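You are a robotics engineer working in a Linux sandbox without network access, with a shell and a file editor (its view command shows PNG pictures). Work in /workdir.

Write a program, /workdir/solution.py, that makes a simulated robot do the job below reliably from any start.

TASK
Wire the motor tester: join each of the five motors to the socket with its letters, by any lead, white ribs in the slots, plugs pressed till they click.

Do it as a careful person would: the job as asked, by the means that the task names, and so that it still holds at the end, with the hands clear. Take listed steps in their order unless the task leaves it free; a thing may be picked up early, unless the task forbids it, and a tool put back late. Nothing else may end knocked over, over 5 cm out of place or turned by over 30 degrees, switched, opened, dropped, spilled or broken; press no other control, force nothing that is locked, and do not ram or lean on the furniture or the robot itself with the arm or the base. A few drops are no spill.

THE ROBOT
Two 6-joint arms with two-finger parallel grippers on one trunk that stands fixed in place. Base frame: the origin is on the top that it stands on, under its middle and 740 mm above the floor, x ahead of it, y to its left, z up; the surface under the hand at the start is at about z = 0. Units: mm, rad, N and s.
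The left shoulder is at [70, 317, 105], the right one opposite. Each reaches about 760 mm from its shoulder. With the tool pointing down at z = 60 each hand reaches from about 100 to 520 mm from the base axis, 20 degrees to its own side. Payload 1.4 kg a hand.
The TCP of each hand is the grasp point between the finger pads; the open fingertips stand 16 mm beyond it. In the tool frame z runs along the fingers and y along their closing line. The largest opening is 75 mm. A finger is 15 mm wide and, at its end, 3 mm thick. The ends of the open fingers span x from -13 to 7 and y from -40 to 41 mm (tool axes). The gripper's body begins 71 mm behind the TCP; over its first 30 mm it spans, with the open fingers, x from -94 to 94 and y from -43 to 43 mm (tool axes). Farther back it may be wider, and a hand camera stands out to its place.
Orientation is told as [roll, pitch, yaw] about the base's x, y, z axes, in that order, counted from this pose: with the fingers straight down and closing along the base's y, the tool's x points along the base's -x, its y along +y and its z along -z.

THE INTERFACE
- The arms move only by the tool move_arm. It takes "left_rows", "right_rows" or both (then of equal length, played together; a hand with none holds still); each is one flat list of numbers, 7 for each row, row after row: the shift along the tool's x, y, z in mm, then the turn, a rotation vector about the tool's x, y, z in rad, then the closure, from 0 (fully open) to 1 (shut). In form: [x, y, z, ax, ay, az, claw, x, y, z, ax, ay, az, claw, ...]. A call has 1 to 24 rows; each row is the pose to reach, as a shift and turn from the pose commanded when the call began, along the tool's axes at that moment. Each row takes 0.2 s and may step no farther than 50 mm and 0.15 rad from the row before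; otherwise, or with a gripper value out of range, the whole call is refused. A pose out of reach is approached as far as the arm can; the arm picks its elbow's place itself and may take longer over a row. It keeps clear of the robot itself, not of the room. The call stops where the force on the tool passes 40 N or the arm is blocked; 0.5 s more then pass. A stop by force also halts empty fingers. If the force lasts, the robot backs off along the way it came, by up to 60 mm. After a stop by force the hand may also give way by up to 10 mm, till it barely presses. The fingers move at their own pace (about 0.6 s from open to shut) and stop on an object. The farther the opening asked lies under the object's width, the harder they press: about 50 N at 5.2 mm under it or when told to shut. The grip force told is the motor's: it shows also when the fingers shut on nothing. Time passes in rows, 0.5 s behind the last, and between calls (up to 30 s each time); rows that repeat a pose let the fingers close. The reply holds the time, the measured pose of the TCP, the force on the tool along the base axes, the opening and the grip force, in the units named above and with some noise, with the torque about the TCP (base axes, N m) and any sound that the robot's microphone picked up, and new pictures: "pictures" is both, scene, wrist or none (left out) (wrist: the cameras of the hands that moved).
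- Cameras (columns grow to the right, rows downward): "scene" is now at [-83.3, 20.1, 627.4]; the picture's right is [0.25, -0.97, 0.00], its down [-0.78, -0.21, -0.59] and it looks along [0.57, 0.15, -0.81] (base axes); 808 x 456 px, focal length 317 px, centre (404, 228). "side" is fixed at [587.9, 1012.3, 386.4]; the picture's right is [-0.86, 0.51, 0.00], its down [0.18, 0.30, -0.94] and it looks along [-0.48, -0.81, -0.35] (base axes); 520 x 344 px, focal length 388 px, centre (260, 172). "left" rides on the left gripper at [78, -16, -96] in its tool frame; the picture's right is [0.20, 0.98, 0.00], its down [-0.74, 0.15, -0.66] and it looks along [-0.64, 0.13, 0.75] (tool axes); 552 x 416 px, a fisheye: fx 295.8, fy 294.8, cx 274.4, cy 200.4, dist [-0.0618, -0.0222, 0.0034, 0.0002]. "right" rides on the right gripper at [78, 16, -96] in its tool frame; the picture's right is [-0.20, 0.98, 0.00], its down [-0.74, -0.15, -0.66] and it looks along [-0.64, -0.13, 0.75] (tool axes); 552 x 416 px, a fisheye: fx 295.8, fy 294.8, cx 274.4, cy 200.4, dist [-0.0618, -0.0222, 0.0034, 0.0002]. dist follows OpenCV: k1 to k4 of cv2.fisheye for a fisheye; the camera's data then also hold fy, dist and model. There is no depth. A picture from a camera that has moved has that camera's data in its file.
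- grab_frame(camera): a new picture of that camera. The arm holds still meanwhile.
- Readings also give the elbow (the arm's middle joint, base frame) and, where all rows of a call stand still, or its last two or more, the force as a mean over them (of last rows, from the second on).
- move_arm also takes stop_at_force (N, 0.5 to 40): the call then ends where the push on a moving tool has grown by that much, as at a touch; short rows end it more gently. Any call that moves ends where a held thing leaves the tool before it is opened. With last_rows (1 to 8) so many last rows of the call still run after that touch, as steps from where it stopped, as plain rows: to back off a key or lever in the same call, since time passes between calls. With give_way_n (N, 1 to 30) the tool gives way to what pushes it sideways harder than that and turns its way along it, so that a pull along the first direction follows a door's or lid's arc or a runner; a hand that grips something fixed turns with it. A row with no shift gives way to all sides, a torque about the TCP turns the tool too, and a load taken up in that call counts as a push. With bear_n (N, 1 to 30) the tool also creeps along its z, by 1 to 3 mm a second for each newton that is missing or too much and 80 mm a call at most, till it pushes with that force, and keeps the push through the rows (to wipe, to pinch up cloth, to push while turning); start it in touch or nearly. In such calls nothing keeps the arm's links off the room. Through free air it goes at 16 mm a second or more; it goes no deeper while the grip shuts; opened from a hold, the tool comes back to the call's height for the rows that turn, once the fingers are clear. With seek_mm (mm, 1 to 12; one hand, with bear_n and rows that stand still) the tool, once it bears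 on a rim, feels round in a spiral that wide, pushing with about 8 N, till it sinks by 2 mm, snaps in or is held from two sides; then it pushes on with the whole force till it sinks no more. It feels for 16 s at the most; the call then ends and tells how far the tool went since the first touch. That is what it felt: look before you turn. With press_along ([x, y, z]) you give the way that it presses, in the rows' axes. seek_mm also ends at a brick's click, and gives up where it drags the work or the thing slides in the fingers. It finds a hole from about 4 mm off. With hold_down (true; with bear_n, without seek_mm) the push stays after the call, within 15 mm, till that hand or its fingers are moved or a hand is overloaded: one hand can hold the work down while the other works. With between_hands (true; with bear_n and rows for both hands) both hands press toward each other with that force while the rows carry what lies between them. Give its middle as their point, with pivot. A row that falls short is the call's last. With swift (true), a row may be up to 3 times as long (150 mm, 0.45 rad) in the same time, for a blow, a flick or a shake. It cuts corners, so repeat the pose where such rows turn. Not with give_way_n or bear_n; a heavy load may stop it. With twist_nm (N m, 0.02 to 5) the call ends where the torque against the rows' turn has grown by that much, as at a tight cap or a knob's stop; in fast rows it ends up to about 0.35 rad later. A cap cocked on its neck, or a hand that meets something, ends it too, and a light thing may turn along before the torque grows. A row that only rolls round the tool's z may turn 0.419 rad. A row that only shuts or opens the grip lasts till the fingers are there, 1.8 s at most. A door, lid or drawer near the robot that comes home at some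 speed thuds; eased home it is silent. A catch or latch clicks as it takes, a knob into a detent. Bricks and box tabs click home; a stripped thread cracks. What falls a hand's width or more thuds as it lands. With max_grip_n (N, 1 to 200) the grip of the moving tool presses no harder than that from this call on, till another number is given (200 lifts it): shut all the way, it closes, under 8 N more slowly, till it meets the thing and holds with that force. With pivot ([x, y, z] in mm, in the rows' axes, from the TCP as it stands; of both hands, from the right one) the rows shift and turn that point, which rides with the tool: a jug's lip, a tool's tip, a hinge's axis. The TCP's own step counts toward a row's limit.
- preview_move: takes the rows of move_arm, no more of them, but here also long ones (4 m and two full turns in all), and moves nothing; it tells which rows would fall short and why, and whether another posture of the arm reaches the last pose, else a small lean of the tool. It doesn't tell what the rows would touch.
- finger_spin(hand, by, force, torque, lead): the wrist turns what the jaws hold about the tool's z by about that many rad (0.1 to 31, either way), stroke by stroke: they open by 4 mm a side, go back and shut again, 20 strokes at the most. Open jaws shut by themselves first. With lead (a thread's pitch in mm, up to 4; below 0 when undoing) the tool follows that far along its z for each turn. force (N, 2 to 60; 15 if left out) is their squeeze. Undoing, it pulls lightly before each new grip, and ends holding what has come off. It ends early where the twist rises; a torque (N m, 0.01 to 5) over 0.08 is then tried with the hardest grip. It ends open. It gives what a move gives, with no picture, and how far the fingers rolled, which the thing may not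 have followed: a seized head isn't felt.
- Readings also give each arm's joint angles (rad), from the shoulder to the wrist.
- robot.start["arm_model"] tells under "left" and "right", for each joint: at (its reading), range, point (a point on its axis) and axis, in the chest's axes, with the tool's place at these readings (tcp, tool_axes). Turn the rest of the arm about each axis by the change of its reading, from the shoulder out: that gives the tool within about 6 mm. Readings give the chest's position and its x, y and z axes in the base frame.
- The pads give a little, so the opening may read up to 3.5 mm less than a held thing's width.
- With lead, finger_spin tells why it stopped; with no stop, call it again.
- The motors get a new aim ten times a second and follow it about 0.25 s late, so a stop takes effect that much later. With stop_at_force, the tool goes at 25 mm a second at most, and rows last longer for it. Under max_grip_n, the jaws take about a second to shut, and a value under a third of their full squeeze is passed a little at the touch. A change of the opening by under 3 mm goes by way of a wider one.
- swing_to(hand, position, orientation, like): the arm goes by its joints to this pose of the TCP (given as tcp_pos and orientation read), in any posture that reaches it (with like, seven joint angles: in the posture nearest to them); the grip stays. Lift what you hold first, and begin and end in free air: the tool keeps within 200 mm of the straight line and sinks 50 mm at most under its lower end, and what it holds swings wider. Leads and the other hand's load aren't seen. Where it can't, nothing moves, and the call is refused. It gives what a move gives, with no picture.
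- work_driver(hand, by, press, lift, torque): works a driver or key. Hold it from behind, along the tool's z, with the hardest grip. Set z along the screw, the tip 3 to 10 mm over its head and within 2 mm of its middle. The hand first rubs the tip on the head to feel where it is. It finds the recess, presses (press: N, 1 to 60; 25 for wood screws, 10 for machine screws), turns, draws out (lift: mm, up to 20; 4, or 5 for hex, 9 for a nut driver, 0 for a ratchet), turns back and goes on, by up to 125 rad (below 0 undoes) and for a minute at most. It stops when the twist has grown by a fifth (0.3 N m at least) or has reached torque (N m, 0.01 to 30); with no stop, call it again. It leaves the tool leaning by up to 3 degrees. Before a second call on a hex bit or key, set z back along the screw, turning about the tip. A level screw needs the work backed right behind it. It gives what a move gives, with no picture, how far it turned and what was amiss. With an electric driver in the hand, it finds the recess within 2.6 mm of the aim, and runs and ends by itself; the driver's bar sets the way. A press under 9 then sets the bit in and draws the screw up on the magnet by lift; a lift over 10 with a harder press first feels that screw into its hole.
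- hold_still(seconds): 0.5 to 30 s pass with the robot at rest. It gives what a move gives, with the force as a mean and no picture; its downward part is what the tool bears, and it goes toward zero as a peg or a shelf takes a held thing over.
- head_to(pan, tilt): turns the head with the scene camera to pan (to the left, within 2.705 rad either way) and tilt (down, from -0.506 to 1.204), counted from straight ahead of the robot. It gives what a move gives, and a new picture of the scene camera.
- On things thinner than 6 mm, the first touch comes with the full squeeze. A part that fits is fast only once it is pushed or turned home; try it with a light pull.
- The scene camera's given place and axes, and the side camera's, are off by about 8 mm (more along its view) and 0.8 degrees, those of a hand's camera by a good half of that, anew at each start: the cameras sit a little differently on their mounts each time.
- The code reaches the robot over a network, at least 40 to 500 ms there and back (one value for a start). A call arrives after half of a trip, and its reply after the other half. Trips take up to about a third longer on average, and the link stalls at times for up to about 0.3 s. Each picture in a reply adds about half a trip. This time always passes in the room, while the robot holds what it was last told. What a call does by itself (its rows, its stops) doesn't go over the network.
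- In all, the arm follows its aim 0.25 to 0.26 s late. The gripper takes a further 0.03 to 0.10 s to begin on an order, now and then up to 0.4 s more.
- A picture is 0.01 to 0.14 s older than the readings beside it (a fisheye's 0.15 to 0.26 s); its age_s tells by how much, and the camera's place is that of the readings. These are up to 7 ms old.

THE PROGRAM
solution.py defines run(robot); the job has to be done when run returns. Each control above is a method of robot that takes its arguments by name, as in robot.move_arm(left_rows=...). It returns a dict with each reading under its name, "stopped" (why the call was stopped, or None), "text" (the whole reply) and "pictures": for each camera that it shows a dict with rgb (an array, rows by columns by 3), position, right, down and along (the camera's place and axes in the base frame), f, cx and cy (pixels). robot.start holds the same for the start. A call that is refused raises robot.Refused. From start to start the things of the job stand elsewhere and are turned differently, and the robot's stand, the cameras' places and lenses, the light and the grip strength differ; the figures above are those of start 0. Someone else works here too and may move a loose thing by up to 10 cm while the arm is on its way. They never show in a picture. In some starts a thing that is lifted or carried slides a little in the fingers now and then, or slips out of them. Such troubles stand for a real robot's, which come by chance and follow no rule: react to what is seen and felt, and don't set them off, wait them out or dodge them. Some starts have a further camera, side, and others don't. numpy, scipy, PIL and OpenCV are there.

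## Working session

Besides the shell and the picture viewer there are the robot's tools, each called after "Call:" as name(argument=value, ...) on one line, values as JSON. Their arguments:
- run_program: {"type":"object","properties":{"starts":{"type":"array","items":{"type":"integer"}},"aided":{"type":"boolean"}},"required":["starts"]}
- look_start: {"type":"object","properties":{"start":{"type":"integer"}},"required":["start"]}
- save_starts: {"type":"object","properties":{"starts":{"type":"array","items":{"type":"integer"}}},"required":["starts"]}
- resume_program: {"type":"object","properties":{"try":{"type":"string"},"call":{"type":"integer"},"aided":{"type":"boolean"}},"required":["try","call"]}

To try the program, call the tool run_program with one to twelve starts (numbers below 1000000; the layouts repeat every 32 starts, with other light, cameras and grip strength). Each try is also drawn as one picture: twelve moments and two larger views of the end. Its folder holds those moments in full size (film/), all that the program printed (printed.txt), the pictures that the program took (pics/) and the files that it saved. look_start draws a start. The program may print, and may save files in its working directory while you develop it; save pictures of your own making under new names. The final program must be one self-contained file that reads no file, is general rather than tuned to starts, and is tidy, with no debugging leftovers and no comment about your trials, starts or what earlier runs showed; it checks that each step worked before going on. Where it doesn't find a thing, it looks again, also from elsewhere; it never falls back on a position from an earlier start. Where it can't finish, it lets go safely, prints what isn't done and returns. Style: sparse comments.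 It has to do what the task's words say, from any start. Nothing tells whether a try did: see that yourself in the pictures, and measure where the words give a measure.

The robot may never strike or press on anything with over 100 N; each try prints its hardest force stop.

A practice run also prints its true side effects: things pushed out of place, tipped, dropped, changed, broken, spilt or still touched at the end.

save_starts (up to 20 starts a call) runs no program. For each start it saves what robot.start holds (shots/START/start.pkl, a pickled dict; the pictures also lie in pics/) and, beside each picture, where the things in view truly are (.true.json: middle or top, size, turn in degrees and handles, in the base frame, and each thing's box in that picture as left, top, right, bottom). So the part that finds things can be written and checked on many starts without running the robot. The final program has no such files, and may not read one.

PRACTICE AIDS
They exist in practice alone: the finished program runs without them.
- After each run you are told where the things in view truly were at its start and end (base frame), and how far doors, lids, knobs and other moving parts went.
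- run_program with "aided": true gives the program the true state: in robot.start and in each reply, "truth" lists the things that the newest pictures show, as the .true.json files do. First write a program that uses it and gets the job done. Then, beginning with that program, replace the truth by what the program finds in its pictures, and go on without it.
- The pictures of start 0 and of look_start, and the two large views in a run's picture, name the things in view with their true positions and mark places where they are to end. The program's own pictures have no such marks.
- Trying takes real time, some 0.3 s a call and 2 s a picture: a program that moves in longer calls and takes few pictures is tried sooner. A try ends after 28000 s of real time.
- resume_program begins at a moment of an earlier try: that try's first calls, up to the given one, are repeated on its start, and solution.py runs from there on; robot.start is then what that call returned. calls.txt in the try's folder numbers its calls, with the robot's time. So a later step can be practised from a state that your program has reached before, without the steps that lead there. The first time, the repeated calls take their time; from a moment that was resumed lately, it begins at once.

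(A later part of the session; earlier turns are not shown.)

```bash
cd /workdir && sed -n 283,372p src/s6_job.py; cat src/dbg.py
```

```text
            arc, leans, expected = pivot
            push = 5 + 2 * attempt
            dbg('  pivot', 0, arc[0][:3, 3], inward, 'goal', round(deg(goal)), deg(np.array(swings))[[0, -1]], 'expect', expected.middle, round(deg(expected.swing)))
            arm.travel(shifted(arc[0], 3 * UP - 10 * inward), 0 if attempt else CLEAR_HEIGHT)
            arm.go(arc, step=[5, 6, 8, 8], forces=np.outer([0.6, 1, 1, 1], push * inward), rest=1, max_grip_n=LIGHT_GRIP)
            dbg('  first', push, (arm.tool - arc[-1])[:3, 3], truth(self, colour), true_hold(self, colour))
            if (arc[-1] - arm.tool)[:3, 3] @ inward > 3:
                push *= 1.5
                arm.go(arc[-1:], step=8, forces=[push * inward], rest=1)
                dbg('  push', push, (arm.tool - arc[-1])[:3, 3], truth(self, colour))
            arm.go(leans, step=12, turn=0.1, forces=[0.8 * push * inward] * len(leans), rest=1)
            dbg('  wall', 0, (arm.tool - leans[-1])[:3, 3], deg(rotvec(leans[-1][:3, :3].T @ arm.tool[:3, :3])), truth(self, colour))
            low = shifted(leans[-1], (LEDGE - apply(leans[-1], expected.tip)[2]) * UP)
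            arm.go([low], step=5, forces=[0.4 * push * inward - 0.8 * push * UP], rest=1)
            for _ in range(4):
                dbg('  tamp', (arm.tool - low)[:3, 3], true_hold(self, colour))
                if (arm.tool - low)[2, 3] < 2:
                    break
                arm.sink(min((arm.tool - low)[2, 3], 8), rest=1)
            away = shifted(leans[-1], -8 * inward)
            back = arm.eased(shifted(away, [-20, 0, 10] - (80 if self.seated else 0) * inward))
            arm.go([away, back], step=[10, 30], look=True)  # backward, so that the camera slips out from under any lead
            hold = self.see_hold(colour, expected.nearby((0, -4, 3), (0, 0.2)) + expected.nearby((0,), (-0.15, 0.45)) + expected.tilted((0.3, 0.55)))
        return fits(hold.swing, swings)

    def lay_down(self):
        """Put the held plug down. A wholly loose lead is first let hang, so that it comes to lie another way."""
        arm, colour, hold = self.arm, self.carried, self.hold
        avoid = [p for c, places in self.sightings.items() if c != colour for p in places[:2]] + self.laid[-3:]
        G = self.plan.resting_place(hold, self.anchor(colour), avoid)
        if G is None:
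            raise Failed('no place to lay the plug')
        dbg('  lay', G[:3, 3], G[:3, 0])
        if self.sockets_of(colour):
            arm.travel(shifted(G, 12 * UP), CLEAR_HEIGHT)
        else:
            aside = 70 * heading(rad(20 + 140 * len(self.laid) % 210)) * [1, np.sign(G[1, 3]), 0]
            arm.travel(arm.eased(shifted(G, aside + 130 * UP)), 300)
            arm.go([shifted(G, 12 * UP)], step=25)
        arm.go([G], step=6, free=False)
        self.laid.append(apply(G, hold.middle))
        self.sightings[colour].insert(0, self.laid[-1])
        self.let_go()

    def let_go(self):
        arm, self.hold = self.arm, None
        arm.grip(max(arm.width + 2, 28), max_grip_n=FIRM_GRIP)
        G = arm.tool
        arm.go([shifted(G, 25 * way_out(G)), arm.eased(shifted(G, 70 * way_out(G)))], step=[12, 25], look=True)
        return self.view()

    def trail(self, colour, hover):
        """Lift the held plug till its lead hangs free, and on the way to `hover` set the other plug down beside the tester."""
        arm, side = self.arm, [1, np.sign(hover[1, 3]), 1]
        x, y, turn = np.multiply(THROWS[self.throws[colour] % len(THROWS)], side)
        turned = [pose(rot(rad(turn) * share * UP) @ hover[:3, :3], (x, y, 145)) for share in (1, 0.8, 0.6, 0.4, 0)]
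        down = next((G for G in turned if arm.reaches(arm.eased(G), 0.02)), turned[-1])
        while self.plan.clearance(apply(down, hand(16))) < 30 and down[0, 3] < -40:
            down = shifted(down, [10, 0, 0])
        self.throws[colour] += 1
        self.sightings[colour] = [LANDING * side]
        dbg('  throw', down[:3, 3], arm.eased(down)[:3, 3])
        arm.go([arm.eased(shifted(M, (z - M[2, 3]) * UP)) for M, z in ((arm.tool, 200), (down, 310))], step=45, turn=0.14, rest=3)
        late = [pose(down[:3, :3], (down[:3, 3] + hover[:3, 3]) / 2)] if turn else []
        arm.go([arm.eased(M) for M in [down, *late, shifted(hover, 20 * UP)]] + [hover], step=[25] + [20] * len(late) + [20, 10], look=True)

    def press(self, poses, forces):
        """Push the held plug through these poses; whether it clicked."""
        arm, clicks = self.arm, self.arm.clicks
        arm.go(poses, step=4, forces=np.outer(forces, -UP), rest=1)
        if arm.clicks == clicks:
            arm.go(poses[-1:], step=4, forces=[-21 * UP], rest=1)
        return arm.clicks > clicks

    def measure(self, colour, touching=False):
        """Find the tester and the held plug in the last picture. The plug's distance from the camera is kept as it was."""
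        eye, hold = self.arm.calibration.mount[:3, 3], self.hold
        self.view(True, touching)
        seen = self.see_hold(colour, hold.nearby((0,), (0, -0.2, 0.2)) + hold.nearby((-4, 4)) + hold.tilted((0.25,)))
        self.hold = seen.at_range(eye, norm(hold.nose - eye))

    def nose_at(self, p, swings):
        """The tool pose that has the plug upright with its nose at p, as the last picture placed the tester."""
        hold = self.hold
        swing = np.clip(hold.swing + rad(4) * (hold.roll % 2), min(swings), max(swings))
        R = SOCKET_AXES @ Hold(hold.middle, swing, hold.roll).pose[:3, :3].T
        return self.correction @ pose(R, p - R @ hold.nose)

    def feel_rim(self, colour, rim, swings):
        """Rest the nose on the socket's wall. That tells its distance from the camera, which pictures tell poorly."""
import pickle as _pickle, time as _time
np.set_printoptions(suppress=True,precision=1,linewidth=250)
_log=[]; _snaps=[]; _n=[0]; CAP=1e9
class TimeUp(BaseException): pass
def dbg(*a):
    open('log.txt','a').write(' '.join(str(x) for x in a)+'\n')
def deg(x): return np.degrees(x)
def ncall(): return _n[0]
_read=Arm.read
def _read2(self,reply):
    _read(self,reply); _n[0]+=reply is not self.robot.start
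    if reply.get('heard'): dbg('  HEARD',reply['heard'],'call',_n[0])
    if reply['clock']>CAP and self.width>40: raise TimeUp()
Arm.read=_read2
def truths(job,col):
    B=inv(pose(None,np.r_[np.round((job.arm.calibration.board[:2,3]-[297,270])/50)*50+[297,270],0]))
    return [(apply(B,t['centre']),t['yaw'],t['tilt']) for t in job.arm.reply.get('truth',[]) if t['name']==col+' lead plug']
def truth(job,col):
    return ' '.join(f"<{c.round()} y{y:.0f} t{t}>" for c,y,t in truths(job,col))
def true_hold(job,col):
    T=[apply(inv(job.arm.tool),t[0]) for t in truths(job,col)]
    return 'T'+str(min(T,key=norm).round()) if T else ''
def draw(v,P,r=45,s=3,text='',parts=None):
    m=v.pixels(P[:3,3]).round().astype(int); im=cv2.copyMakeBorder(np.ascontiguousarray(v.cam['rgb'][...,::-1]),r,r,r,r,0); m=np.clip(m,0,np.array(v.cam['rgb'].shape[1::-1])-1)
    t=cv2.resize(im[m[1]:m[1]+2*r,m[0]:m[0]+2*r],None,fx=s,fy=s,interpolation=cv2.INTER_CUBIC); X=v.X@P; t=(255*(t/255.)**.75).astype(np.uint8)
    for V in parts or PLUG+[RELIEF]+[RIB]*int(-X[:3,0]@X[:3,3]>0):
        h=hull(v.cam,apply(X,V)); cv2.polylines(t,[np.int32(((h[1]-m+r+.5)*s-.5)*16)],True,(0,255,255),1,cv2.LINE_AA,4)
    cv2.putText(t,text,(3,14),0,.45,(255,255,255),1); return t
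def snap(v,P,text,job,col):
    n=len(_snaps); _snaps.append(n); cv2.imwrite(f'snap{n:03d}.jpg',draw(v,P,s=2,text=f'{n} {text}')); dbg('      snap',n)
    d=dict(n=n,text=text,cam={k:x for k,x in v.cam.items() if k!='rgb'},call=_n[0],C=v.C,bench=v.bench,hidden=v.hidden,P=P,colour=col,truth=truths(job,col),
           tool=job.arm.tool,seen=getattr(job,'seen_tool',None),width=job.arm.width,seated=dict(job.seated),mount=job.arm.calibration.mount,clock=job.arm.reply['clock'])
    _pickle.dump(d,open('views.pkl','ab'))
def finish(job):
    print('seated',len(job.seated),'t',job.arm.reply['clock']); dbg('END seated',len(job.seated),'t',job.arm.reply['clock'])
    job.robot.grab_frame(camera='scene')
    try: job.robot.grab_frame(camera='side')
    except Exception: pass
```

```bash
cd /workdir && cat src/s4_arm.py; sed -n 195,284p src/s3_plug.py
```

```text
# ---------------------------------------------------------------- the arm
JOINTS = [0, 1, 3, 4, 5, 6]
FRICTION = np.array([5.0, 9.0, 10.0, 7.0, 7.0, 7.0]) / 1000
STIFFNESS = np.array([80.0, 80, 80, 10, 10, 10]) * 1000
MASSES = [(1, 0.8), (1, 0.4), (2, 0.5), (2, 0.4), (3, 0.4), (5, 0.9)]
AHEAD = np.array([0, 0.45, 1.26, 1.45, np.pi / 2, 0])
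LEAST_BEND, MOST_RECLINE = 0.6, 0.9


class Chain:
    """The left arm's kinematics as its motors read them, in the base frame."""

    def __init__(self, start):
        model, chest = start['arm_model']['left'], np.array(start['chest position'], float)
        self.zero, self.range, self.points, self.axes = (np.array(model[k], float)[JOINTS] for k in ('at', 'range', 'point', 'axis'))
        self.points += chest
        self.axes /= norm(self.axes, axis=1, keepdims=True)
        self.tool = pose(axes(np.array(model['tool_axes'][0]), model['tool_axes'][2]), chest + model['tcp'])

    def links(self, q):
        M, A, P = np.eye(4), [], []
        for axis, point, angle in zip(self.axes, self.points, q - self.zero):
            A.append(M[:3, :3] @ axis)
            P.append(M[:3, :3] @ point + M[:3, 3])
            R = rot(axis * angle)
            M = M @ pose(R, point - R @ point)
        return M @ self.tool, np.array(A), np.array(P)

    def forward(self, q):
        return self.links(q)[0]

    def inverse(self, G, q):
        """Joint angles near q that give G, whatever the joints' ranges; None if there are none."""
        for _ in range(40):
            M, A, P = self.links(q)
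            miss = np.r_[(G[:3, 3] - M[:3, 3]) / 200, rotvec(G[:3, :3] @ M[:3, :3].T)]
            if np.abs(miss).max() < 1e-4:
                return q
            J = np.vstack([np.cross(A, M[:3, 3] - P).T / 200, A.T])
            step = np.linalg.solve(J.T @ J + 1e-4 * np.eye(6), J.T @ miss)
            q = q + step * min(1, 0.5 / np.abs(step).max())
        return None

    def seed(self, G):
        """Joint angles to start the search for G from."""
        out = np.arctan2(*(G[:3, 3] - self.points[0])[1::-1])
        return np.array([-out, 0.2, 1.9, 1.2, np.pi / 2, (np.arctan2(G[1, 0], G[0, 0]) - out) % (2 * np.pi) - np.pi])

    def room(self, q):
        """How much nearer (mm) the hand may come to its own arm and that arm's foot."""
        M, _, (base, shoulder, elbow, *_) = self.links(q)
        lens, bracket, palm = apply(M, [[78, -16, -96], [55, -16, -120], [-30, 0, -50]])
        foot = base * [1, 1, 0]
        return min(norm(lens - shoulder) - 70, from_segment(bracket, shoulder, elbow) - 84,
                   from_segment(palm, foot, foot + 105 * UP) - 129, from_segment(palm, foot + [0, -60, 40], foot + [0, 60, 40]) - 118)

    def slack(self, q):
        """Distance of the joints from their nearest stop, from a nearly straight elbow and from leaning far back."""
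        return min((q - self.range[:, 0]).min(), (self.range[:, 1] - q).min(), q[..., 2].min() - LEAST_BEND,
                   q[..., 1].min() + MOST_RECLINE)

    def load(self, q):
        """Rough torque of the arm's own weight at each joint."""
        M, A, P = self.links(q)
        centres = [(P[1] + P[2]) / 2, P[2], (P[2] + P[3]) / 2, P[3], P[4], apply(M, [0, 0, -110])]
        levers = np.array(centres)[:, None] - P
        weights = np.array([[m * (k <= last) for k in range(6)] for last, m in MASSES]) * 9.81e-3
        return (weights * (levers[..., 0] * A[:, 1] - levers[..., 1] * A[:, 0])).sum(0)


class Calibration:
    """Where the tool and its camera truly are, fitted to the hand camera's views of the tester.

    Unknowns: the base's pose, the joints' offsets, their sag under load and the camera's mount.
    """
    MEAN = np.r_[0, 0, 0, 0, -0.018, 0, np.zeros(6), 0.001, 0.003, 0.007, 0.015, np.zeros(6)]
    SPREAD = np.r_[20, 12, 5, 0.008, 0.008, 0.03, 0.01, 0.015, 0.025, 0.07, 0.035, 0.035,
                   0.0005, 0.002, 0.005, 0.006, 0.8, 0.8, 0.8, 0.007, 0.007, 0.007]
    SCATTER = np.diag(np.repeat([0.5, 0.0025], 3) ** 2)

    def __init__(self, chain, board, mount):
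        self.chain, self.board, self.first_mount, self.views = chain, board, mount, []
        self.adopt(np.zeros(len(self.MEAN)))

    def unpack(self, x):
        mount = self.first_mount @ pose(rot(x[19:22]))
        return inv(self.board) @ twist(x[:6]), x[6:12], np.r_[0, x[12:16], 0], shifted(mount, x[16:19])

    def adopt(self, x):
        self.x = x
        self.base, self.offsets, self.sag, self.mount = self.unpack(x)
        self.zeroing = (self.chain.forward(AHEAD) - inv(self.base) @ self.tool(AHEAD))[:3, 3] * [1, 1, 0]

    def tool(self, q):
        return self.base @ self.chain.forward(q + self.offsets + self.sag * self.chain.load(q))

    def joints(self, G):
        G = inv(self.base) @ G
        true = self.chain.inverse(G, self.chain.seed(G))
        return None if true is None else true - self.offsets - self.sag * self.chain.load(true - self.offsets)

    def postures(self, G):
        """The angles for G as they are read and as the joints truly take them; None if there are none.

        They differ, for the readings are shifted so as to agree with the tool's place straight ahead of the arm.
        """
        q = self.joints(G)
        true = None if q is None else self.chain.inverse(shifted(inv(self.base) @ G, self.zeroing), q + self.offsets)
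        return None if true is None else np.array([q, true])

    def add(self, q, X, information):
        values, vectors = np.linalg.eigh(information @ np.linalg.inv(np.eye(6) + self.SCATTER @ information))
        self.views.append((q, self.chain.load(q), inv(X), (vectors * np.sqrt(np.maximum(values, 0))).T))
        self.views = self.views[:8] + self.views[8:][-24:]

        def residual(x):
            base, offsets, sag, mount = self.unpack(x)
            misses = [root @ untwist(inv(base @ self.chain.forward(q + offsets + sag * load) @ mount) @ seen)
                      for q, load, seen, root in self.views]
            return np.r_[np.ravel(misses), (x - self.MEAN) / self.SPREAD]
        few = len(self.views) < 5
        self.adopt(gauss_newton(residual, self.x, 6 * len(self.views), 30 if few else 3, 4 if few else 1)[0])


class Blocked(Exception):
    """The arm was stopped or could not get where it was sent."""


class Arm:
    def __init__(self, robot, board):
        self.robot, self.chain, self.clicks, self.pops = robot, Chain(robot.start), 0, 0
        self.read(robot.start)
        self.command, self.claw = self.q, 1 - min(self.width, 75) / 75
        self.lag = np.array([-FRICTION, FRICTION])
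        mount = inv(self.chain.forward(self.q)) @ camera_pose(robot.start['pictures']['left'])
        self.calibration = Calibration(self.chain, board, mount)
        self.synchronise()

    def read(self, reply):
        R = Rotation.from_euler('xyz', reply['left_orientation']).as_matrix() @ np.diag([-1.0, 1, -1])
        q = np.array(reply['left_joint angles'])[JOINTS]
        exact = self.chain.inverse(pose(R, reply['left_tcp_pos']), q)
        self.q = q if exact is None else exact
        self.width, self.reply = reply['left_grip_width'], reply
        self.picture = reply['pictures'].get('left')
        self.clicks += str(reply.get('heard')).count('snap')
        self.pops += str(reply.get('heard')).count('pop')

    def synchronise(self):
        """Make the commanded pose, from which rows count, the one that was last read."""
        self.command, out = self.q, unit((self.chain.forward(self.q)[:3, 3] - self.chain.points[0]) * [1, 1, 0])
        for shift in (0 * UP, 5 * (UP + out), 20 * (UP + out), 50 * UP):
            G = shifted(self.chain.forward(self.q), shift)
            q = self.chain.inverse(G, self.q)
            try:
                self.read(self.robot.swing_to(hand='left', position=G[:3, 3].tolist(), orientation=self.reply['left_orientation'],
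                                              like=self.reply['left_joint angles']))
                self.command = self.q if q is None else q
                return
            except self.robot.Refused:
                dbg('swing refused')
                continue

    @property
    def tool(self):
        return self.calibration.tool(self.q)

    @property
    def foot(self):
        return apply(self.calibration.base, self.chain.points[0]) * [1, 1, 0]

    def slack(self, G):
        """How far (rad) the arm is from its limits with the tool at G; below 0 if it can't get there."""
        Q = self.calibration.postures(G)
        return -1 if Q is None or self.chain.room(Q[0]) < 0 else self.chain.slack(Q)

    def reaches(self, G, slack=0.03):
        return self.slack(G) > slack

    def eased(self, G):
        """A pose near G that the arm can take."""
        for _ in range(40):
            Q, out = self.calibration.postures(G), unit((G[:3, 3] - self.foot) * [1, 1, 0])
            if (apply(G, [0, 0, -200]) - self.foot) @ out < 300 and (Q is None or Q[:, 1].min() < -0.6):
                G = shifted(G, 10 * out)
                continue
            if Q is None or Q[:, 2].min() < LEAST_BEND + 0.04:
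                G = pose(rot(np.cross(out, UP) * 0.08) @ G[:3, :3], G[:3, 3] - 6 * out)
                continue
            over, room = Q[:, 3].max() - self.chain.range[3, 1], self.chain.room(Q[0])
            if over > -0.035:
                G = pose(rot(np.cross(out, UP) * (0.6 * over + 0.03)) @ G[:3, :3], G[:3, 3])
            elif room < 4:
                G = shifted(G, out * (8 - room))
            else:
                break
        return G

    def follow(self, path, width=None, look=False, rest=0, **options):
        """Run through these joint angles."""
        if width is not None:
            self.claw = 1 - min(width, 75) / 75
        path = list(path) + [path[-1]] * (rest + 2 * look)
        while path:
            part, path = path[:24], path[24:]
            back = inv(self.chain.forward(self.command))
            rows = [float(v) for q in part for v in (*untwist(back @ self.chain.forward(q)), self.claw)]
            self.read(self.robot.move_arm(left_rows=rows, pictures='wrist' if look and not path else 'none', **options))
            self.command = part[-1]
            if self.reply['stopped'] or 'out of reach' in self.reply['text']:
                stopped, picture = self.reply['stopped'], self.picture
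                short = norm((self.chain.forward(self.q) - self.chain.forward(self.command))[:3, 3])
                dbg('  short', short, stopped, self.tool[:3, 3])
                self.synchronise()
                self.picture = picture
                if stopped or short > 18:
                    raise Blocked(stopped or 'out of reach')

    def between(self, a, b, step=35.0, turn=0.13):
        """Joint angles from a to b, close enough to each other to be rows."""
        n = 1
        while True:
            path = [a + (b - a) * k / n for k in range(n + 1)]
            poses = [self.chain.forward(q) for q in path]
            moves = np.array([untwist(inv(u) @ v) for u, v in zip(poses, poses[1:])])
            over = max(norm(moves[:, :3], axis=1).max() / step, norm(moves[:, 3:], axis=1).max() / turn)
            if over <= 1:
                return path[1:]
            n = max(n + 1, int(n * over))

    def aim(self, q, start, force):
        """The command that brings the soft joints from `start` to rest at q, with the fingertips exerting this force."""
        M, A, P = self.chain.links(q + self.calibration.offsets)
        torque = np.cross(A, apply(M, [0, 0, 30]) - P) @ (force @ self.calibration.base[:3, :3])
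        rising = np.clip((q - start) / 0.003 + 0.5, 0, 1)
        return self.within(q + (1 - rising) * self.lag[0] + rising * self.lag[1] + torque / STIFFNESS)

    def within(self, q):
        return np.clip(q, self.chain.range[:, 0] + 0.004, self.chain.range[:, 1] - 0.004)

    def go(self, poses, step=35.0, turn=0.13, forces=None, free=True, **options):
        """Move through these poses of the tool; step and turn, per row, may be given for each of them.

        A move that ends in free air tells how far each joint trails its command.
        """
        path, last, n, ways = [self.command], self.q, len(poses), np.zeros(6)
        for G, force, s, t in zip(poses, np.zeros((n, 3)) if forces is None else forces, *np.broadcast_arrays(step, turn, range(n))[:2]):
            q = self.calibration.joints(G)
            if q is None or norm(q - self.within(q)) > 0.1:
                raise Blocked('out of reach')
            path += self.between(path[-1], self.aim(q, last, force), s, t)
            last, ways = q, q - last
        self.follow(path[1:], **options)
        dbg('    go', 'q', (self.q * 1000).round(), 'way', (ways * 1000).round(), 'lag', ((self.command - self.q) * 1000).round(1), 'err', (self.tool - poses[-1])[:3, 3], 'F' * (forces is not None))
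        if free and forces is None:
            for k, sign in enumerate((-1, 1)):
                lag = sign * np.clip(sign * (self.command - self.q), 0.3 * FRICTION, 4 * FRICTION)
                self.lag[k] = np.where(sign * ways > 0.002, lag, self.lag[k])

    def settle(self, G, tolerance, free=True):
        for _ in range(2):
            if norm(apply(self.tool, [0, 0, 12]) - apply(G, [0, 0, 12])) > tolerance:
                self.go([G], step=5, free=free)

    def creep(self, G, lag=None):
        """Come down to G with each joint turning the same way every time, and look; gives how far the joints trail."""
        q, above = (self.calibration.joints(M) for M in (G, shifted(G, 7 * UP)))
        if q is None or above is None:
            raise Blocked('out of reach')
        way = np.where(q > above - 0.002, 1, -1)
        end = q + (np.where(way > 0, self.lag[1], self.lag[0]) if lag is None else lag)
        back = end - way * (np.maximum(np.abs(q - above), 0.01) + 2.2 * FRICTION)
        self.follow(self.between(self.command, self.within(back), 12) + self.between(self.within(back), self.within(end), 5), look=True)
        dbg('    creep', 'lag', ((self.command - self.q) * 1000).round(1), 'err', (self.tool - G)[:3, 3])
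        return self.command - self.q if lag is None else (self.command - self.q + lag) / 2

    def sink(self, depth, **options):
        """Lower the command by this much."""
        q, below = (self.calibration.joints(shifted(self.tool, -d * UP)) for d in (0, depth))
        self.follow(self.between(self.command, self.within(self.command + below - q), 4), **options)

    def route(self, G, height):
        """Poses that lead up from here, across at this height, and to above G."""
        ends = [self.eased(shifted(M, UP * max(0, height - M[2, 3]))) for M in (self.tool, G)]
        a, b = (self.calibration.joints(M) for M in ends)
        if a is None or b is None:
            raise Blocked('out of reach')
        n = int(np.abs(b - a).max() / 0.45) + 1
        across = [self.calibration.tool(a + (b - a) * k / n) for k in range(1, n)]
        return [ends[0]] + [self.eased(shifted(M, UP * max(0, height - M[2, 3]))) for M in across] + [ends[1]]

    def travel(self, G, height, **options):
        poses = self.route(G, height)
        self.go(poses + [G], step=[45] * len(poses) + [25], turn=0.14, **options)

    def grip(self, width, **options):
        self.follow([self.command], width=width, rest=1, **options)


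    guesses = [slid(view, P, P[2, 3] - np.clip(height_over_support(P), -14, 9)) for P in guesses]
    guesses.sort(key=lambda P: -view.plug_match(colour, P))
    guesses = guesses[:6] + [P @ pose(rot([np.pi, 0, 0])) for P in guesses[:2]]
    fits = sorted((refit_plug([view], colour, P, reaches=(6, 3, 2)) for P in guesses), key=lambda f: -f[1])
    return distinct_axes(fits)


def distinct_axes(fits):
    kept = []
    for P, match in fits:
        if match > fits[0][1] - 0.12 and all(P[:3, 2] @ Q[:3, 2] < np.cos(rad(18)) for Q in kept):
            kept.append(P)
    return kept[:3]


def identify_plug(views, colour, guesses):
    """Poses near these, with any roll, and how well each matches the views; the best first."""
    fits = [refit_plug(views, colour, P, reaches=(7, 4, 2)) for P in guesses] if len(views) > 1 else [(P, 0) for P in guesses]
    fits = sorted(fits, key=lambda f: -f[1])[:2]
    fits = [refit_plug(views, colour, rolled(P, roll), reaches=(4, 2, 2))
            for k, (P, _) in enumerate(fits) for roll in rad(np.arange(0, 360, 90 if k else 45))]
    return sorted(fits, key=lambda f: -f[1])


def plain_to_see(views, colour, fits):
    """Whether the best of these fits has its rib in sight and no rival."""
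    P, match = fits[0]
    rival = max([m for Q, m in fits if norm(rotvec(P[:3, :3].T @ Q[:3, :3])) > rad(40)], default=0)
    return match > max(0.7, rival + 0.04) and max(v.rib_evidence(colour, P) for v in views) > 0.2


class Hold:
    """How a plug sits between the fingers: its middle, its swing about the closing line, and its roll in quarter turns."""
    HINGES = np.array([[2.5, 0.0, -15.3], [4.2, 0.0, -15.3]] * 2)
    SLIDE = np.array([2.0, 0.0, -2.5])

    def __init__(self, middle, swing, roll):
        self.middle, self.swing, self.roll = np.array(middle, float), swing, roll
        self.pose = pose(rot([0, swing, 0]) @ rot([0, 0, roll * np.pi / 2]), middle)
        self.nose = apply(self.pose, [0, 0, 16])
        self.tip = self.middle + rot([0, swing, 0]) @ [(5.7, 6.9, 4.1, 6.9)[roll], 0, 16]
        self.width = 12.6 if roll % 2 else 16.1

    @classmethod
    def by_tail(cls, swing, roll, depth=4.0):
        """The hold from which the plug turns upright into the middle of the pads."""
        side = np.clip(swing / rad(30), -1, 1)
        return cls([2 * max(side, 0) - 1, 0, depth] - rot([0, swing, 0]) @ (cls.HINGES[roll] * [side, 0, 1]), swing, roll)

    def nearby(self, slides=(0, -4, 4), swings=(0,)):
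        """Holds into which this one may have slipped."""
        return [Hold(self.swung(self.swing + s).middle + [d, 0, 0], self.swing + s, self.roll) for d in slides for s in swings]

    def tilted(self, turns):
        """Holds with the nose where it is, and the swing greater by these turns."""
        return [Hold(self.nose - rot([0, self.swing + t, 0]) @ [0, 0, 16], self.swing + t, self.roll) for t in turns]

    def at_range(self, eye, distance):
        """The hold that looks like this one from the eye, with the nose at this distance."""
        return Hold(self.middle - self.nose + eye + distance * unit(self.nose - eye), self.swing, self.roll)

    def swung(self, swing):
        """The hold after a push on the nose: the plug turns about its tail, and slides a little."""
        turn = swing - self.swing
        hinge = self.middle + rot([0, self.swing, 0]) @ self.HINGES[self.roll]
        return Hold(hinge + rot([0, turn, 0]) @ (self.middle - hinge) + min(turn, 0) * self.SLIDE, swing, self.roll)

    def tamped(self):
        """The hold after the upright plug is pushed up into the middle of the pads."""
        return Hold(self.middle + max(0, self.middle[2] - 20) * np.array([0.15, 0, -1]), self.swing, self.roll)


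def fit_hold(view, colour, guesses):
    """The best hold near any of these, from a view in the tool's frame, and how well it matches.

    A plug that lies across the line of sight hardly shows its swing, so there the guess counts for more.
    """
    fits = []
    for g in guesses:
        stiffness = [0.05, 1.5, 2.0, 80 if g.swing > rad(35) else 8, 10, 10]

        def place(x):
            R = rot([0, g.swing + x[3], 0]) @ rot([x[4], 0, 0]) @ rot([0, 0, g.roll * np.pi / 2 + x[5]])
            return pose(R, (g.middle - 12 * g.pose[:3, 2]) * [1, 0, 1] + x[:3] + 12 * R[:, 2])
        x, match = fit_plug([view], colour, place, np.zeros(6), lambda x: x * stiffness)
        swing = g.swing + x[3]
        fits.append((Hold(apply(place(x), [0, 0, 16]) - rot([0, swing, 0]) @ [0, 0, 16], swing, g.roll), match))
    return max(fits, key=lambda f: f[1] - 0.12 * abs(f[0].swing - guesses[0].swing))
```

```bash
cd /workdir && sed -n 258,286p src/s6_job.py; cat L; cat X; cat dev.py | head -80
```

```text
        arm.grip(0, max_grip_n=LIGHT_GRIP)
        if arm.width > 17.5:
            dbg('  stalled', arm.width)
            arm.go([shifted(arm.tool, 1.5 * UP)], free=False)
            arm.grip(0)
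        if not 10 < arm.width < 17.5:
            raise Failed(f'the fingers closed to {arm.width} mm')
        G = arm.tool
        middle = apply(inv(pose(rot(-skew * UP) @ G[:3, :3], G[:3, 3])), P[:3, 3])
        arm.go([arm.eased(shifted(G, 35 * UP))], step=12, look=True)
        self.sightings[colour] = [o for o in self.sightings[colour] if norm(o - P[:3, 3]) > 24]
        roll = hold.roll
        if not -1.8 < arm.width + 0.5 - hold.width < 1.8 + 10 * abs(skew):
            turned = {(roll + k) % 4: rolled(P, k * np.pi / 2) for k in (-1, 1)}
            roll = max(turned, key=lambda r: sum(v.rib_evidence(colour, turned[r]) for v in views)
                       + 0.5 * (G @ Hold(middle, hold.swing, r).pose)[:3, 0] @ P[:3, 0])
        self.see_hold(colour, Hold(middle, hold.swing, roll).nearby())

    def stand_up(self, colour, swings, side):
        """Turn the lightly held plug against the end motor on this side; whether it then has one of these swings."""
        arm, hold, inward, goal = self.arm, self.hold, WALLS[side][1], middle_swing(swings)
        for attempt in range(3):
            pivot = None if fits(hold.swing, swings) or hold.swing < goal else self.plan.pivot(hold, goal, side)
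            if pivot is None:
                break
            arc, leans, expected = pivot
            push = 5 + 2 * attempt
            dbg('  pivot', 0, arc[0][:3, 3], inward, 'goal', round(deg(goal)), deg(np.array(swings))[[0, -1]], 'expect', expected.middle, round(deg(expected.swing)))
            arm.travel(shifted(arc[0], 3 * UP - 10 * inward), 0 if attempt else CLEAR_HEIGHT)
#!/bin/bash
python3 lg3.py "$@" | sed 's/; the comm[^!]*//g; s/ pivg-\?[0-9]*//g; s/(T[-0-9,]*)//g; s/ n\.[0-9]*//g; s/ down\[[^]]*\]/ /g; s/ wall\[[^]]*\]-\?[0-9]* / w/g; s/ F[0-9]\b//g; s/ t-\?[0-9]\b//g; s/ f-\?[0-9]*\.[0-9]//g; s/OK\[[^]]*\]/OK/g; s/ rise[-0-9]*\/0\.[6-9][0-9]*//g' | cut -c1-${W:-260}
#!/bin/bash
python3 lgx.py $1 $2 $3 $4 | sed 's/np.float[0-9]*//g' | tr '\n' '|' | sed 's/|snap/ #/g' | tr '|' '\n' | python3 -c "
import sys,re,numpy as np
last=None
for l in sys.stdin:
    T=re.findall(r'<\[.*?>',l)
    if len(T)>1:
        prev=globals().get('prev',[]); keep=[t for t in T if not re.search(r'\[5[56] -?1[34]\d (69|70)\]',t)] or T[:1]
        for t in T:
            if t not in keep: l=l.replace(t,'')
    l=re.sub(r' w [\d.]+ [\d.]+','',l); print(re.sub(' +',' ',l.strip())[:160])
"
import glob,json,pickle,sys,time
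for f in sorted(glob.glob('/workdir/src/s[0-9]*.py'))+['/workdir/src/dbg.py']: exec(compile(open(f).read(),f,'exec'))
def load(p):
    p=p.replace('.png','')
    c=json.load(open(p+'.json')); c['rgb']=cv2.cvtColor(cv2.imread(p+'.png'),cv2.COLOR_BGR2RGB); return c
def mosaic(ims,n,out='/workdir/v/a.png'):
    h=max(i.shape[0] for i in ims); w=max(i.shape[1] for i in ims); M=np.zeros(((len(ims)+n-1)//n*h,n*w,3),np.uint8)
    for k,i in enumerate(ims):
        if i.ndim==2: i=cv2.cvtColor(i,cv2.COLOR_GRAY2BGR)
        M[k//n*h:k//n*h+i.shape[0],k%n*w:k%n*w+i.shape[1]]=i
    cv2.imwrite(out,M)
def draw(v,P,r=45,s=4,text='',parts=None):
    m=v.pixels(P[:3,3]).round().astype(int); im=cv2.copyMakeBorder(v.cam['rgb'][...,::-1],r,r,r,r,0); m=np.clip(m,0,np.array(v.cam['rgb'].shape[1::-1])-1)
    t=cv2.resize(im[m[1]:m[1]+2*r,m[0]:m[0]+2*r],None,fx=s,fy=s,interpolation=cv2.INTER_CUBIC); X=v.X@P
    for V in parts or PLUG+[RELIEF]+[RIB]*int(-X[:3,0]@X[:3,3]>0):
        h=hull(v.cam,apply(X,V)); cv2.polylines(t,[np.int32(((h[1]-m+r+.5)*s-.5)*16)],True,(0,255,255),1,cv2.LINE_AA,4)
    cv2.putText(t,text,(3,14),0,.5,(255,255,255),1); return t
def dbg(*a): print(*a)
class Fake:
    class Refused(Exception): pass
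    def __init__(s,k): s.start=pickle.load(open(f'/workdir/shots/{k}/start.pkl','rb'))
    def swing_to(s,**a): return s.start
def fake(k):
    B=pickle.load(open('/workdir/boards.pkl','rb'))[k]; B=B[-1] if isinstance(B,tuple) else B
    arm=Arm(Fake(k),B); return arm,Planner(arm,{}),B
def true_plugs(k,B):
    out={}
    for f in glob.glob(f'/workdir/shots/{k}/pics/*.true.json'):
        for t in json.load(open(f))['things']:
            if t['name'].endswith('lead plug'):
                y=rad(t['yaw']); out[(t['name'].split()[0],tuple(t['centre']))]=inv(B)@pose(axes(UP,[np.sin(y),-np.cos(y),0]),np.array(t['centre'])+[0,0,.3])
    return out
def mkview(d,C=None):
    cam=dict(d['cam'],rgb=cv2.imdecode(d['png'],1)); return View(cam,d['C'] if C is None else C,d['bench'],d['hidden'])
def perr(P,T):
    c,yaw,tilt=min(T,key=lambda t:norm(t[0]-P[:3,3])); w=-P[:3,1]; y=rad(yaw)
    return P[:3,3]-c, deg(np.arccos(-P[2,2]))-tilt, deg(np.arcsin(np.clip(w@[-np.sin(y),np.cos(y),0],-1,1))), w@[np.cos(y),np.sin(y),0]
def records(run,start):
    out=[]; f=open(f'/workdir/runs/{run}_start{start}/views.pkl','rb')
    while True:
        try: out.append(pickle.load(f))
        except EOFError: break
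    pics=sorted(glob.glob(f'/workdir/runs/{run}_start{start}/pics/*_left.json')); pos=np.array([json.load(open(p))['position'] for p in pics])
    B=pickle.load(open('/workdir/boards.pkl','rb'))[start%32]; B=B[-1] if isinstance(B,tuple) else B
    O=np.r_[np.round((B[:2,3]-[297,270])/50)*50+[297,270],0]
    for d in out:
        k=np.argmin(norm(pos-d['cam']['position'],axis=1)); d['pic']=pics[k][:-5]+'.png'
        tj=pics[k][:-5]+'.true.json'
        d['O']=O
    return out
def rview(d,C=None):
    cam=dict(d['cam'],rgb=cv2.cvtColor(cv2.imread(d['pic']),cv2.COLOR_BGR2RGB)); return View(cam,d['C'] if C is None else C,d['bench'],d['hidden'])
```

```bash
cd /workdir && cat t63.py | head -40; python3 t63.py 036 2>&1 | tail -50; W=330 ./L 036 10
```

```text
import re,glob,sys,numpy as np
num=lambda s:[float(x) for x in re.findall(r'-?\d+\.?\d*',s)]
rows=[]
for f in sorted(sum([glob.glob(f'runs/{r}_start*/log.txt') for r in sys.argv[1:]],[])):
    L=[l for l in open(f) if not re.match(r'\s+(go|creep|fix|snap) ',l)]
    for i,l in enumerate(L):
        if l.startswith('  pivot'):
            h=L[i-1]; m=re.search(r'held \[(.*?)\] (-?\d+) (\d) ([\d.]+) w ([\d.]+) ([\d.]+)',h)
            if not m: continue
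            out=f"{f[5:16].split('/')[0]:12s} s{m[2]:>3} r{m[3]} w{m[5]} F{m[6]:>4} T{re.search(r'T\[(.*?)\]',h)[1] if 'T[' in h else ''}"
            for k in L[i+1:i+12]:
                if k.startswith('  first'): n=num(k); t=re.search(r'T\[(.*?)\]',k); out+=f" | push {n[0]:.1f} lag {n[2]:.0f},{n[3]:.0f} T{t[1] if t else ''}"
                if k.startswith('  push'): out+=' +'
                if k.startswith('  held'):
                    m2=re.search(r'held \[(.*?)\] (-?\d+) (\d) ([\d.]+) w ([\d.]+) ([\d.]+)',k); t=re.search(r'T\[(.*?)\]',k)
                    out+=f" | s{m2[2]} m{m2[4]} F{m2[6]} T{t[1] if t else ''}"; break
            rows.append((int(m[3])%2,float(m[6]),re.sub(r' +',' ',out.replace('. ',' '))))
for r in sorted(rows):
    if r[0] or r[1]>8.5: print(r[2])
036_start10 s 90 r0 w15.4 F 8.9 T15 -1 12 | push 5.0 lag 3,-0 T-2 0 28 | s24 m0.87 F4.1 T-6 -0 20.
036_start14 s 85 r0 w15.3 F 9.9 T15 0 13 | push 5.0 lag -1,-2 T 1 -1 26 | s3 m0.94 F6.5 T-4 -2 23.
036_start10 s 75 r1 w12.4 F 3.0 T15 1 12 | push 5.0 lag -1,-4 T 20 2 -16 | s7 m0.89 F6.6 T-6 -1 24.
036_start14 s 90 r1 w12.2 F 3.0 T14 0 14 | push 5.0 lag -1,-5 T 20 5 -16 | s14 m0.88 F4.9 T-7 -1 19.
036_start14 s 80 r3 w12.2 F 4.3 T17 0 11 | push 5.0 lag 2,-8 T 19 -4 -19 | s11 m0.87 F5.3 T-8 -0 22.
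036_start6 s 80 r1 w12.2 F 4.6 T12 -0 13 | push 5.0 lag -1,-6 T 20 4 -18 | s22 m0.9 F4.6 T-11 -0 21.
036_start10 s 75 r1 w12.7 F 4.7 T16 2 14 | push 5.0 lag 0,-6 T 20 3 -19 | s15 m0.89 F4.5 T-6 -1 22.
036_start14 s 14 r1 w12.2 F 4.9 T-7 -1 19 | push 7.0 lag -2,0 T-11 -1 18 | s6 m0.88 F5.5 T-10 -0 18.
036_start14 s 70 r3 w12.5 F 5.1 T16 -0 16 | push 5.0 lag 1,-8 T 21 -4 -18 | s24 m0.86 F4.1 T-6 1 22.
036_start10 s 24 r1 w12.4 F 5.2 T-9 -0 18 | push 9.0 lag -3,-1 T-14 1 18 | s33 m0.82 F5.2 T-13 -0 16.
036_start2 s 75 r1 w11.9 F 5.7 T14 -0 14 | push 5.0 lag -1,-4 T 20 5 -17 | s-8 m0.87 F5.2 T-9 -0 25.
036_start6 s 70 r3 w12.2 F 6.3 T11 -0 14 | push 5.0 lag 2,-6 T-4 0 26 | s19 m0.88 F5.5 T-9 1 22.
036_start6 s 85 r1 w12.5 F 6.8 T16 1 11 | push 5.0 lag -1,-6 T 19 2 -17 | s7 m0.9 F5.7 T-7 -1 23.
036_start10 s 95 r1 w12.2 F 7.1 T15 1 13 | push 5.0 lag 0,-3 T 0 0 26 | s17 m0.87 F7.3 T 0 -0 25.
036_start10 s 70 r3 w11.9 F 7.8 T13 0 14 | push 5.0 lag 2,-4 T 20 -5 -15 | s15 m0.85 F5.0 T-6 -0 22.
036_start2 s 90 r1 w11.9 F 7.8 T13 -0 13 | push 5.0 lag -2,-3 T 20 4 -14 | s-3 m0.84 F8.7 T-7 -0 24.
036_start6 s 70 r1 w11.9 F 7.8 T14 1 15 | push 5.0 lag -1,-6 T 21 6 -16 | s15 m0.87 F4.6 T-7 -1 22.
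036_start10 s 33 r1 w12.2 F 8.0 T 1 -1 19 | push 7.0 lag -3,0 T-14 1 18 | s24 m0.78 F5.2 T-9 -0 18.
036_start2 s100 r3 w11.9 F 8.3 T16 -1 14 | push 5.0 lag 2,-5 T 19 -4 -16 | s12 m0.89 F6.0 T-3 -1 24.
036_start6 s 95 r3 w12.2 F 8.9 T17 -3 12 | push 5.0 lag 1,-4 T 20 -5 -16 | s11 m0.87 F4.6 T-6 0 20.
036_start2 s 80 r3 w11.9 F 9.6 T15 0 12 | push 5.0 lag 2,-4 T 19 -3 -15 | s9 m0.87 F6.9 T-2 -1 24.
### 10
b[] t30 c9 P2 G0.0 s65r0 s65<7 247 6 y29 t90> H12,19s65 wt12> H-3,21s3 thr[-85 235] H-3,21s1 m l3.6 OK
b[m0] t97 c34 P2 G1.67 s75r1 s75<-27 237 8 y156 t88>k20 H14,13s75r1 wt25> H-6,21s15r1 m l3.3 OK
b[m0 b1] t162 c59 P0 POP H-0,21s2 m m m l3.2 OK
o[] t204 c76 P2 G0.41 s90r0 s90<-84 -234 6 y176 t90> H16,11s90 wt19> H-7,20s24 thr[-85 -235] H-7,21s24 m m l3.7 OK
o[m4] t270 c99 P3 G0.74 s70r3 s70<-27 -267 8 y-41 t90>k-10 H12,14s70r3 wt22> H-7,22s15r3 m m m l3.5 OK
o[m4 b4] t357 c130 P0 POP H-0,20s5 m l3.6 OK
g[] t392 c145 P2 G0.64 s90r0 s90<109 222 6 y-9 t90> H17,12s90 wt9> H-4,22s7 thr[-85 235] H-4,23s8 m m m m l3.0 OK
g[m0] t465 c171 P3 G1.06 s75r1 s75<-26 256 8 y151 t89>k10 H15,12s75r1 wt19> H-5,20s7r1 m m m l2.5 OK
g[m0 b0] t549 c200 P0 POP H-2,19s1 m l4.0 OK
r[] t582 c214 P2 G0.96 s85r0 s85<-148 184 6 y11 t90> H16,13s85 wt9> H-2,20s-1 thr[-85 235] H-1,21s0 m m m l3.3 OK
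r[m0] t652 c238 P1 G1.63 s100r1 s95<-27 251 10 y-117 t90>k10 H17,9s95r1 wt32> H1,20s17r1 m m m l4.4 NO[-3 1 -11] H-1,26s27r1 m l.8 NO[0 -1 -1] H-2,27s22r3 H-1,24s19r3 mS mS mS l1.3 NO[-3 1 -1] H-2,25s20r3 H-1,24s19r3 mS mS mS l.5 NO[-3 1 -0] H-2,27s21r3 H-1,24s19r3 mS l.9
r[m0] t889 c336 P3<-32 233 9 y131 t90> G6.65 s85r2 unusable !! lies badly
r[m0] t909 c340 P0 POP H-1,19s1 thr[-85 255] H-0,20s0 m m l3.2 OK
r[m0] t958 c359 P3<-32 256 8 y127 t90> G6.27 s90r2 unusable !! lies badly
r[m0] t976 c363 P0 POP H-1,18s-1 thr[-70 285] H0,18s-5 m l2.9 OK
r[m0] t1017 c379 P3<-59 205 9 y156 t90> G5.91 s85r2 unusable !! lies badly
r[m0] t1041 c384 P0 POP H-2,20s2 thr[-120 225] H-2,20s1 m l3.3 OK
r[m0] t1084 c401 P3<-72 239 8 y132 t90> !! is out of reach
r[m0] t1103 c405 P0 POP H0,22s2 thr[-30 280] H-0,22s1 m l3.3 OK
r[m0] t1144 c422 P3<39 312 8 y85 t90> G5.42 s90r2 unusable !! lies badly
r[m0] t1161 c425 P0 POP H-1,20s0 thr[-100 270] H0,20s0 m l3.7 OK
r[m0] t1201 c441 P3<-62 254 8 y125 t90> G7.63 s90r2 unusable !! lies badly
r[m0] t1225 c446 P0 POP H-1,19s1 thr[-85 235] H-2,19s1 m m m l2.9 OK
r[m0] t1267 c462 P3<-58 254 8 y126 t90> !! is out of reach
r[m0] t1285 c466 P0 POP H-2,19s1 thr[-85 255] H-2,20s2 m l4.4 OK
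r[m0] t1328 c483 P3<-64 248 8 y128 t90> G2.86 s85r1 !! MOVED
r[m0] t1358 c490 P3<-64 248 8 y128 t90> !! is out of reach
r[m0] t1379 c495 P0 POP H1,18s0 thr[-70 285] H1,19s0 m l3.0 OK
r[m0] t1421 c511 P3<-22 235 8 y142 t90> G7.89 s85r2 unusable !! lies badly
r[m0] t1441 c515 P0 POP H-2,19s0 thr[-120 225] H-2,19s-1 m l3.4 OK
r[m0] t1483 c531 P2<-57 220 8 y146 t90> END seated 7 t 1500.7
```

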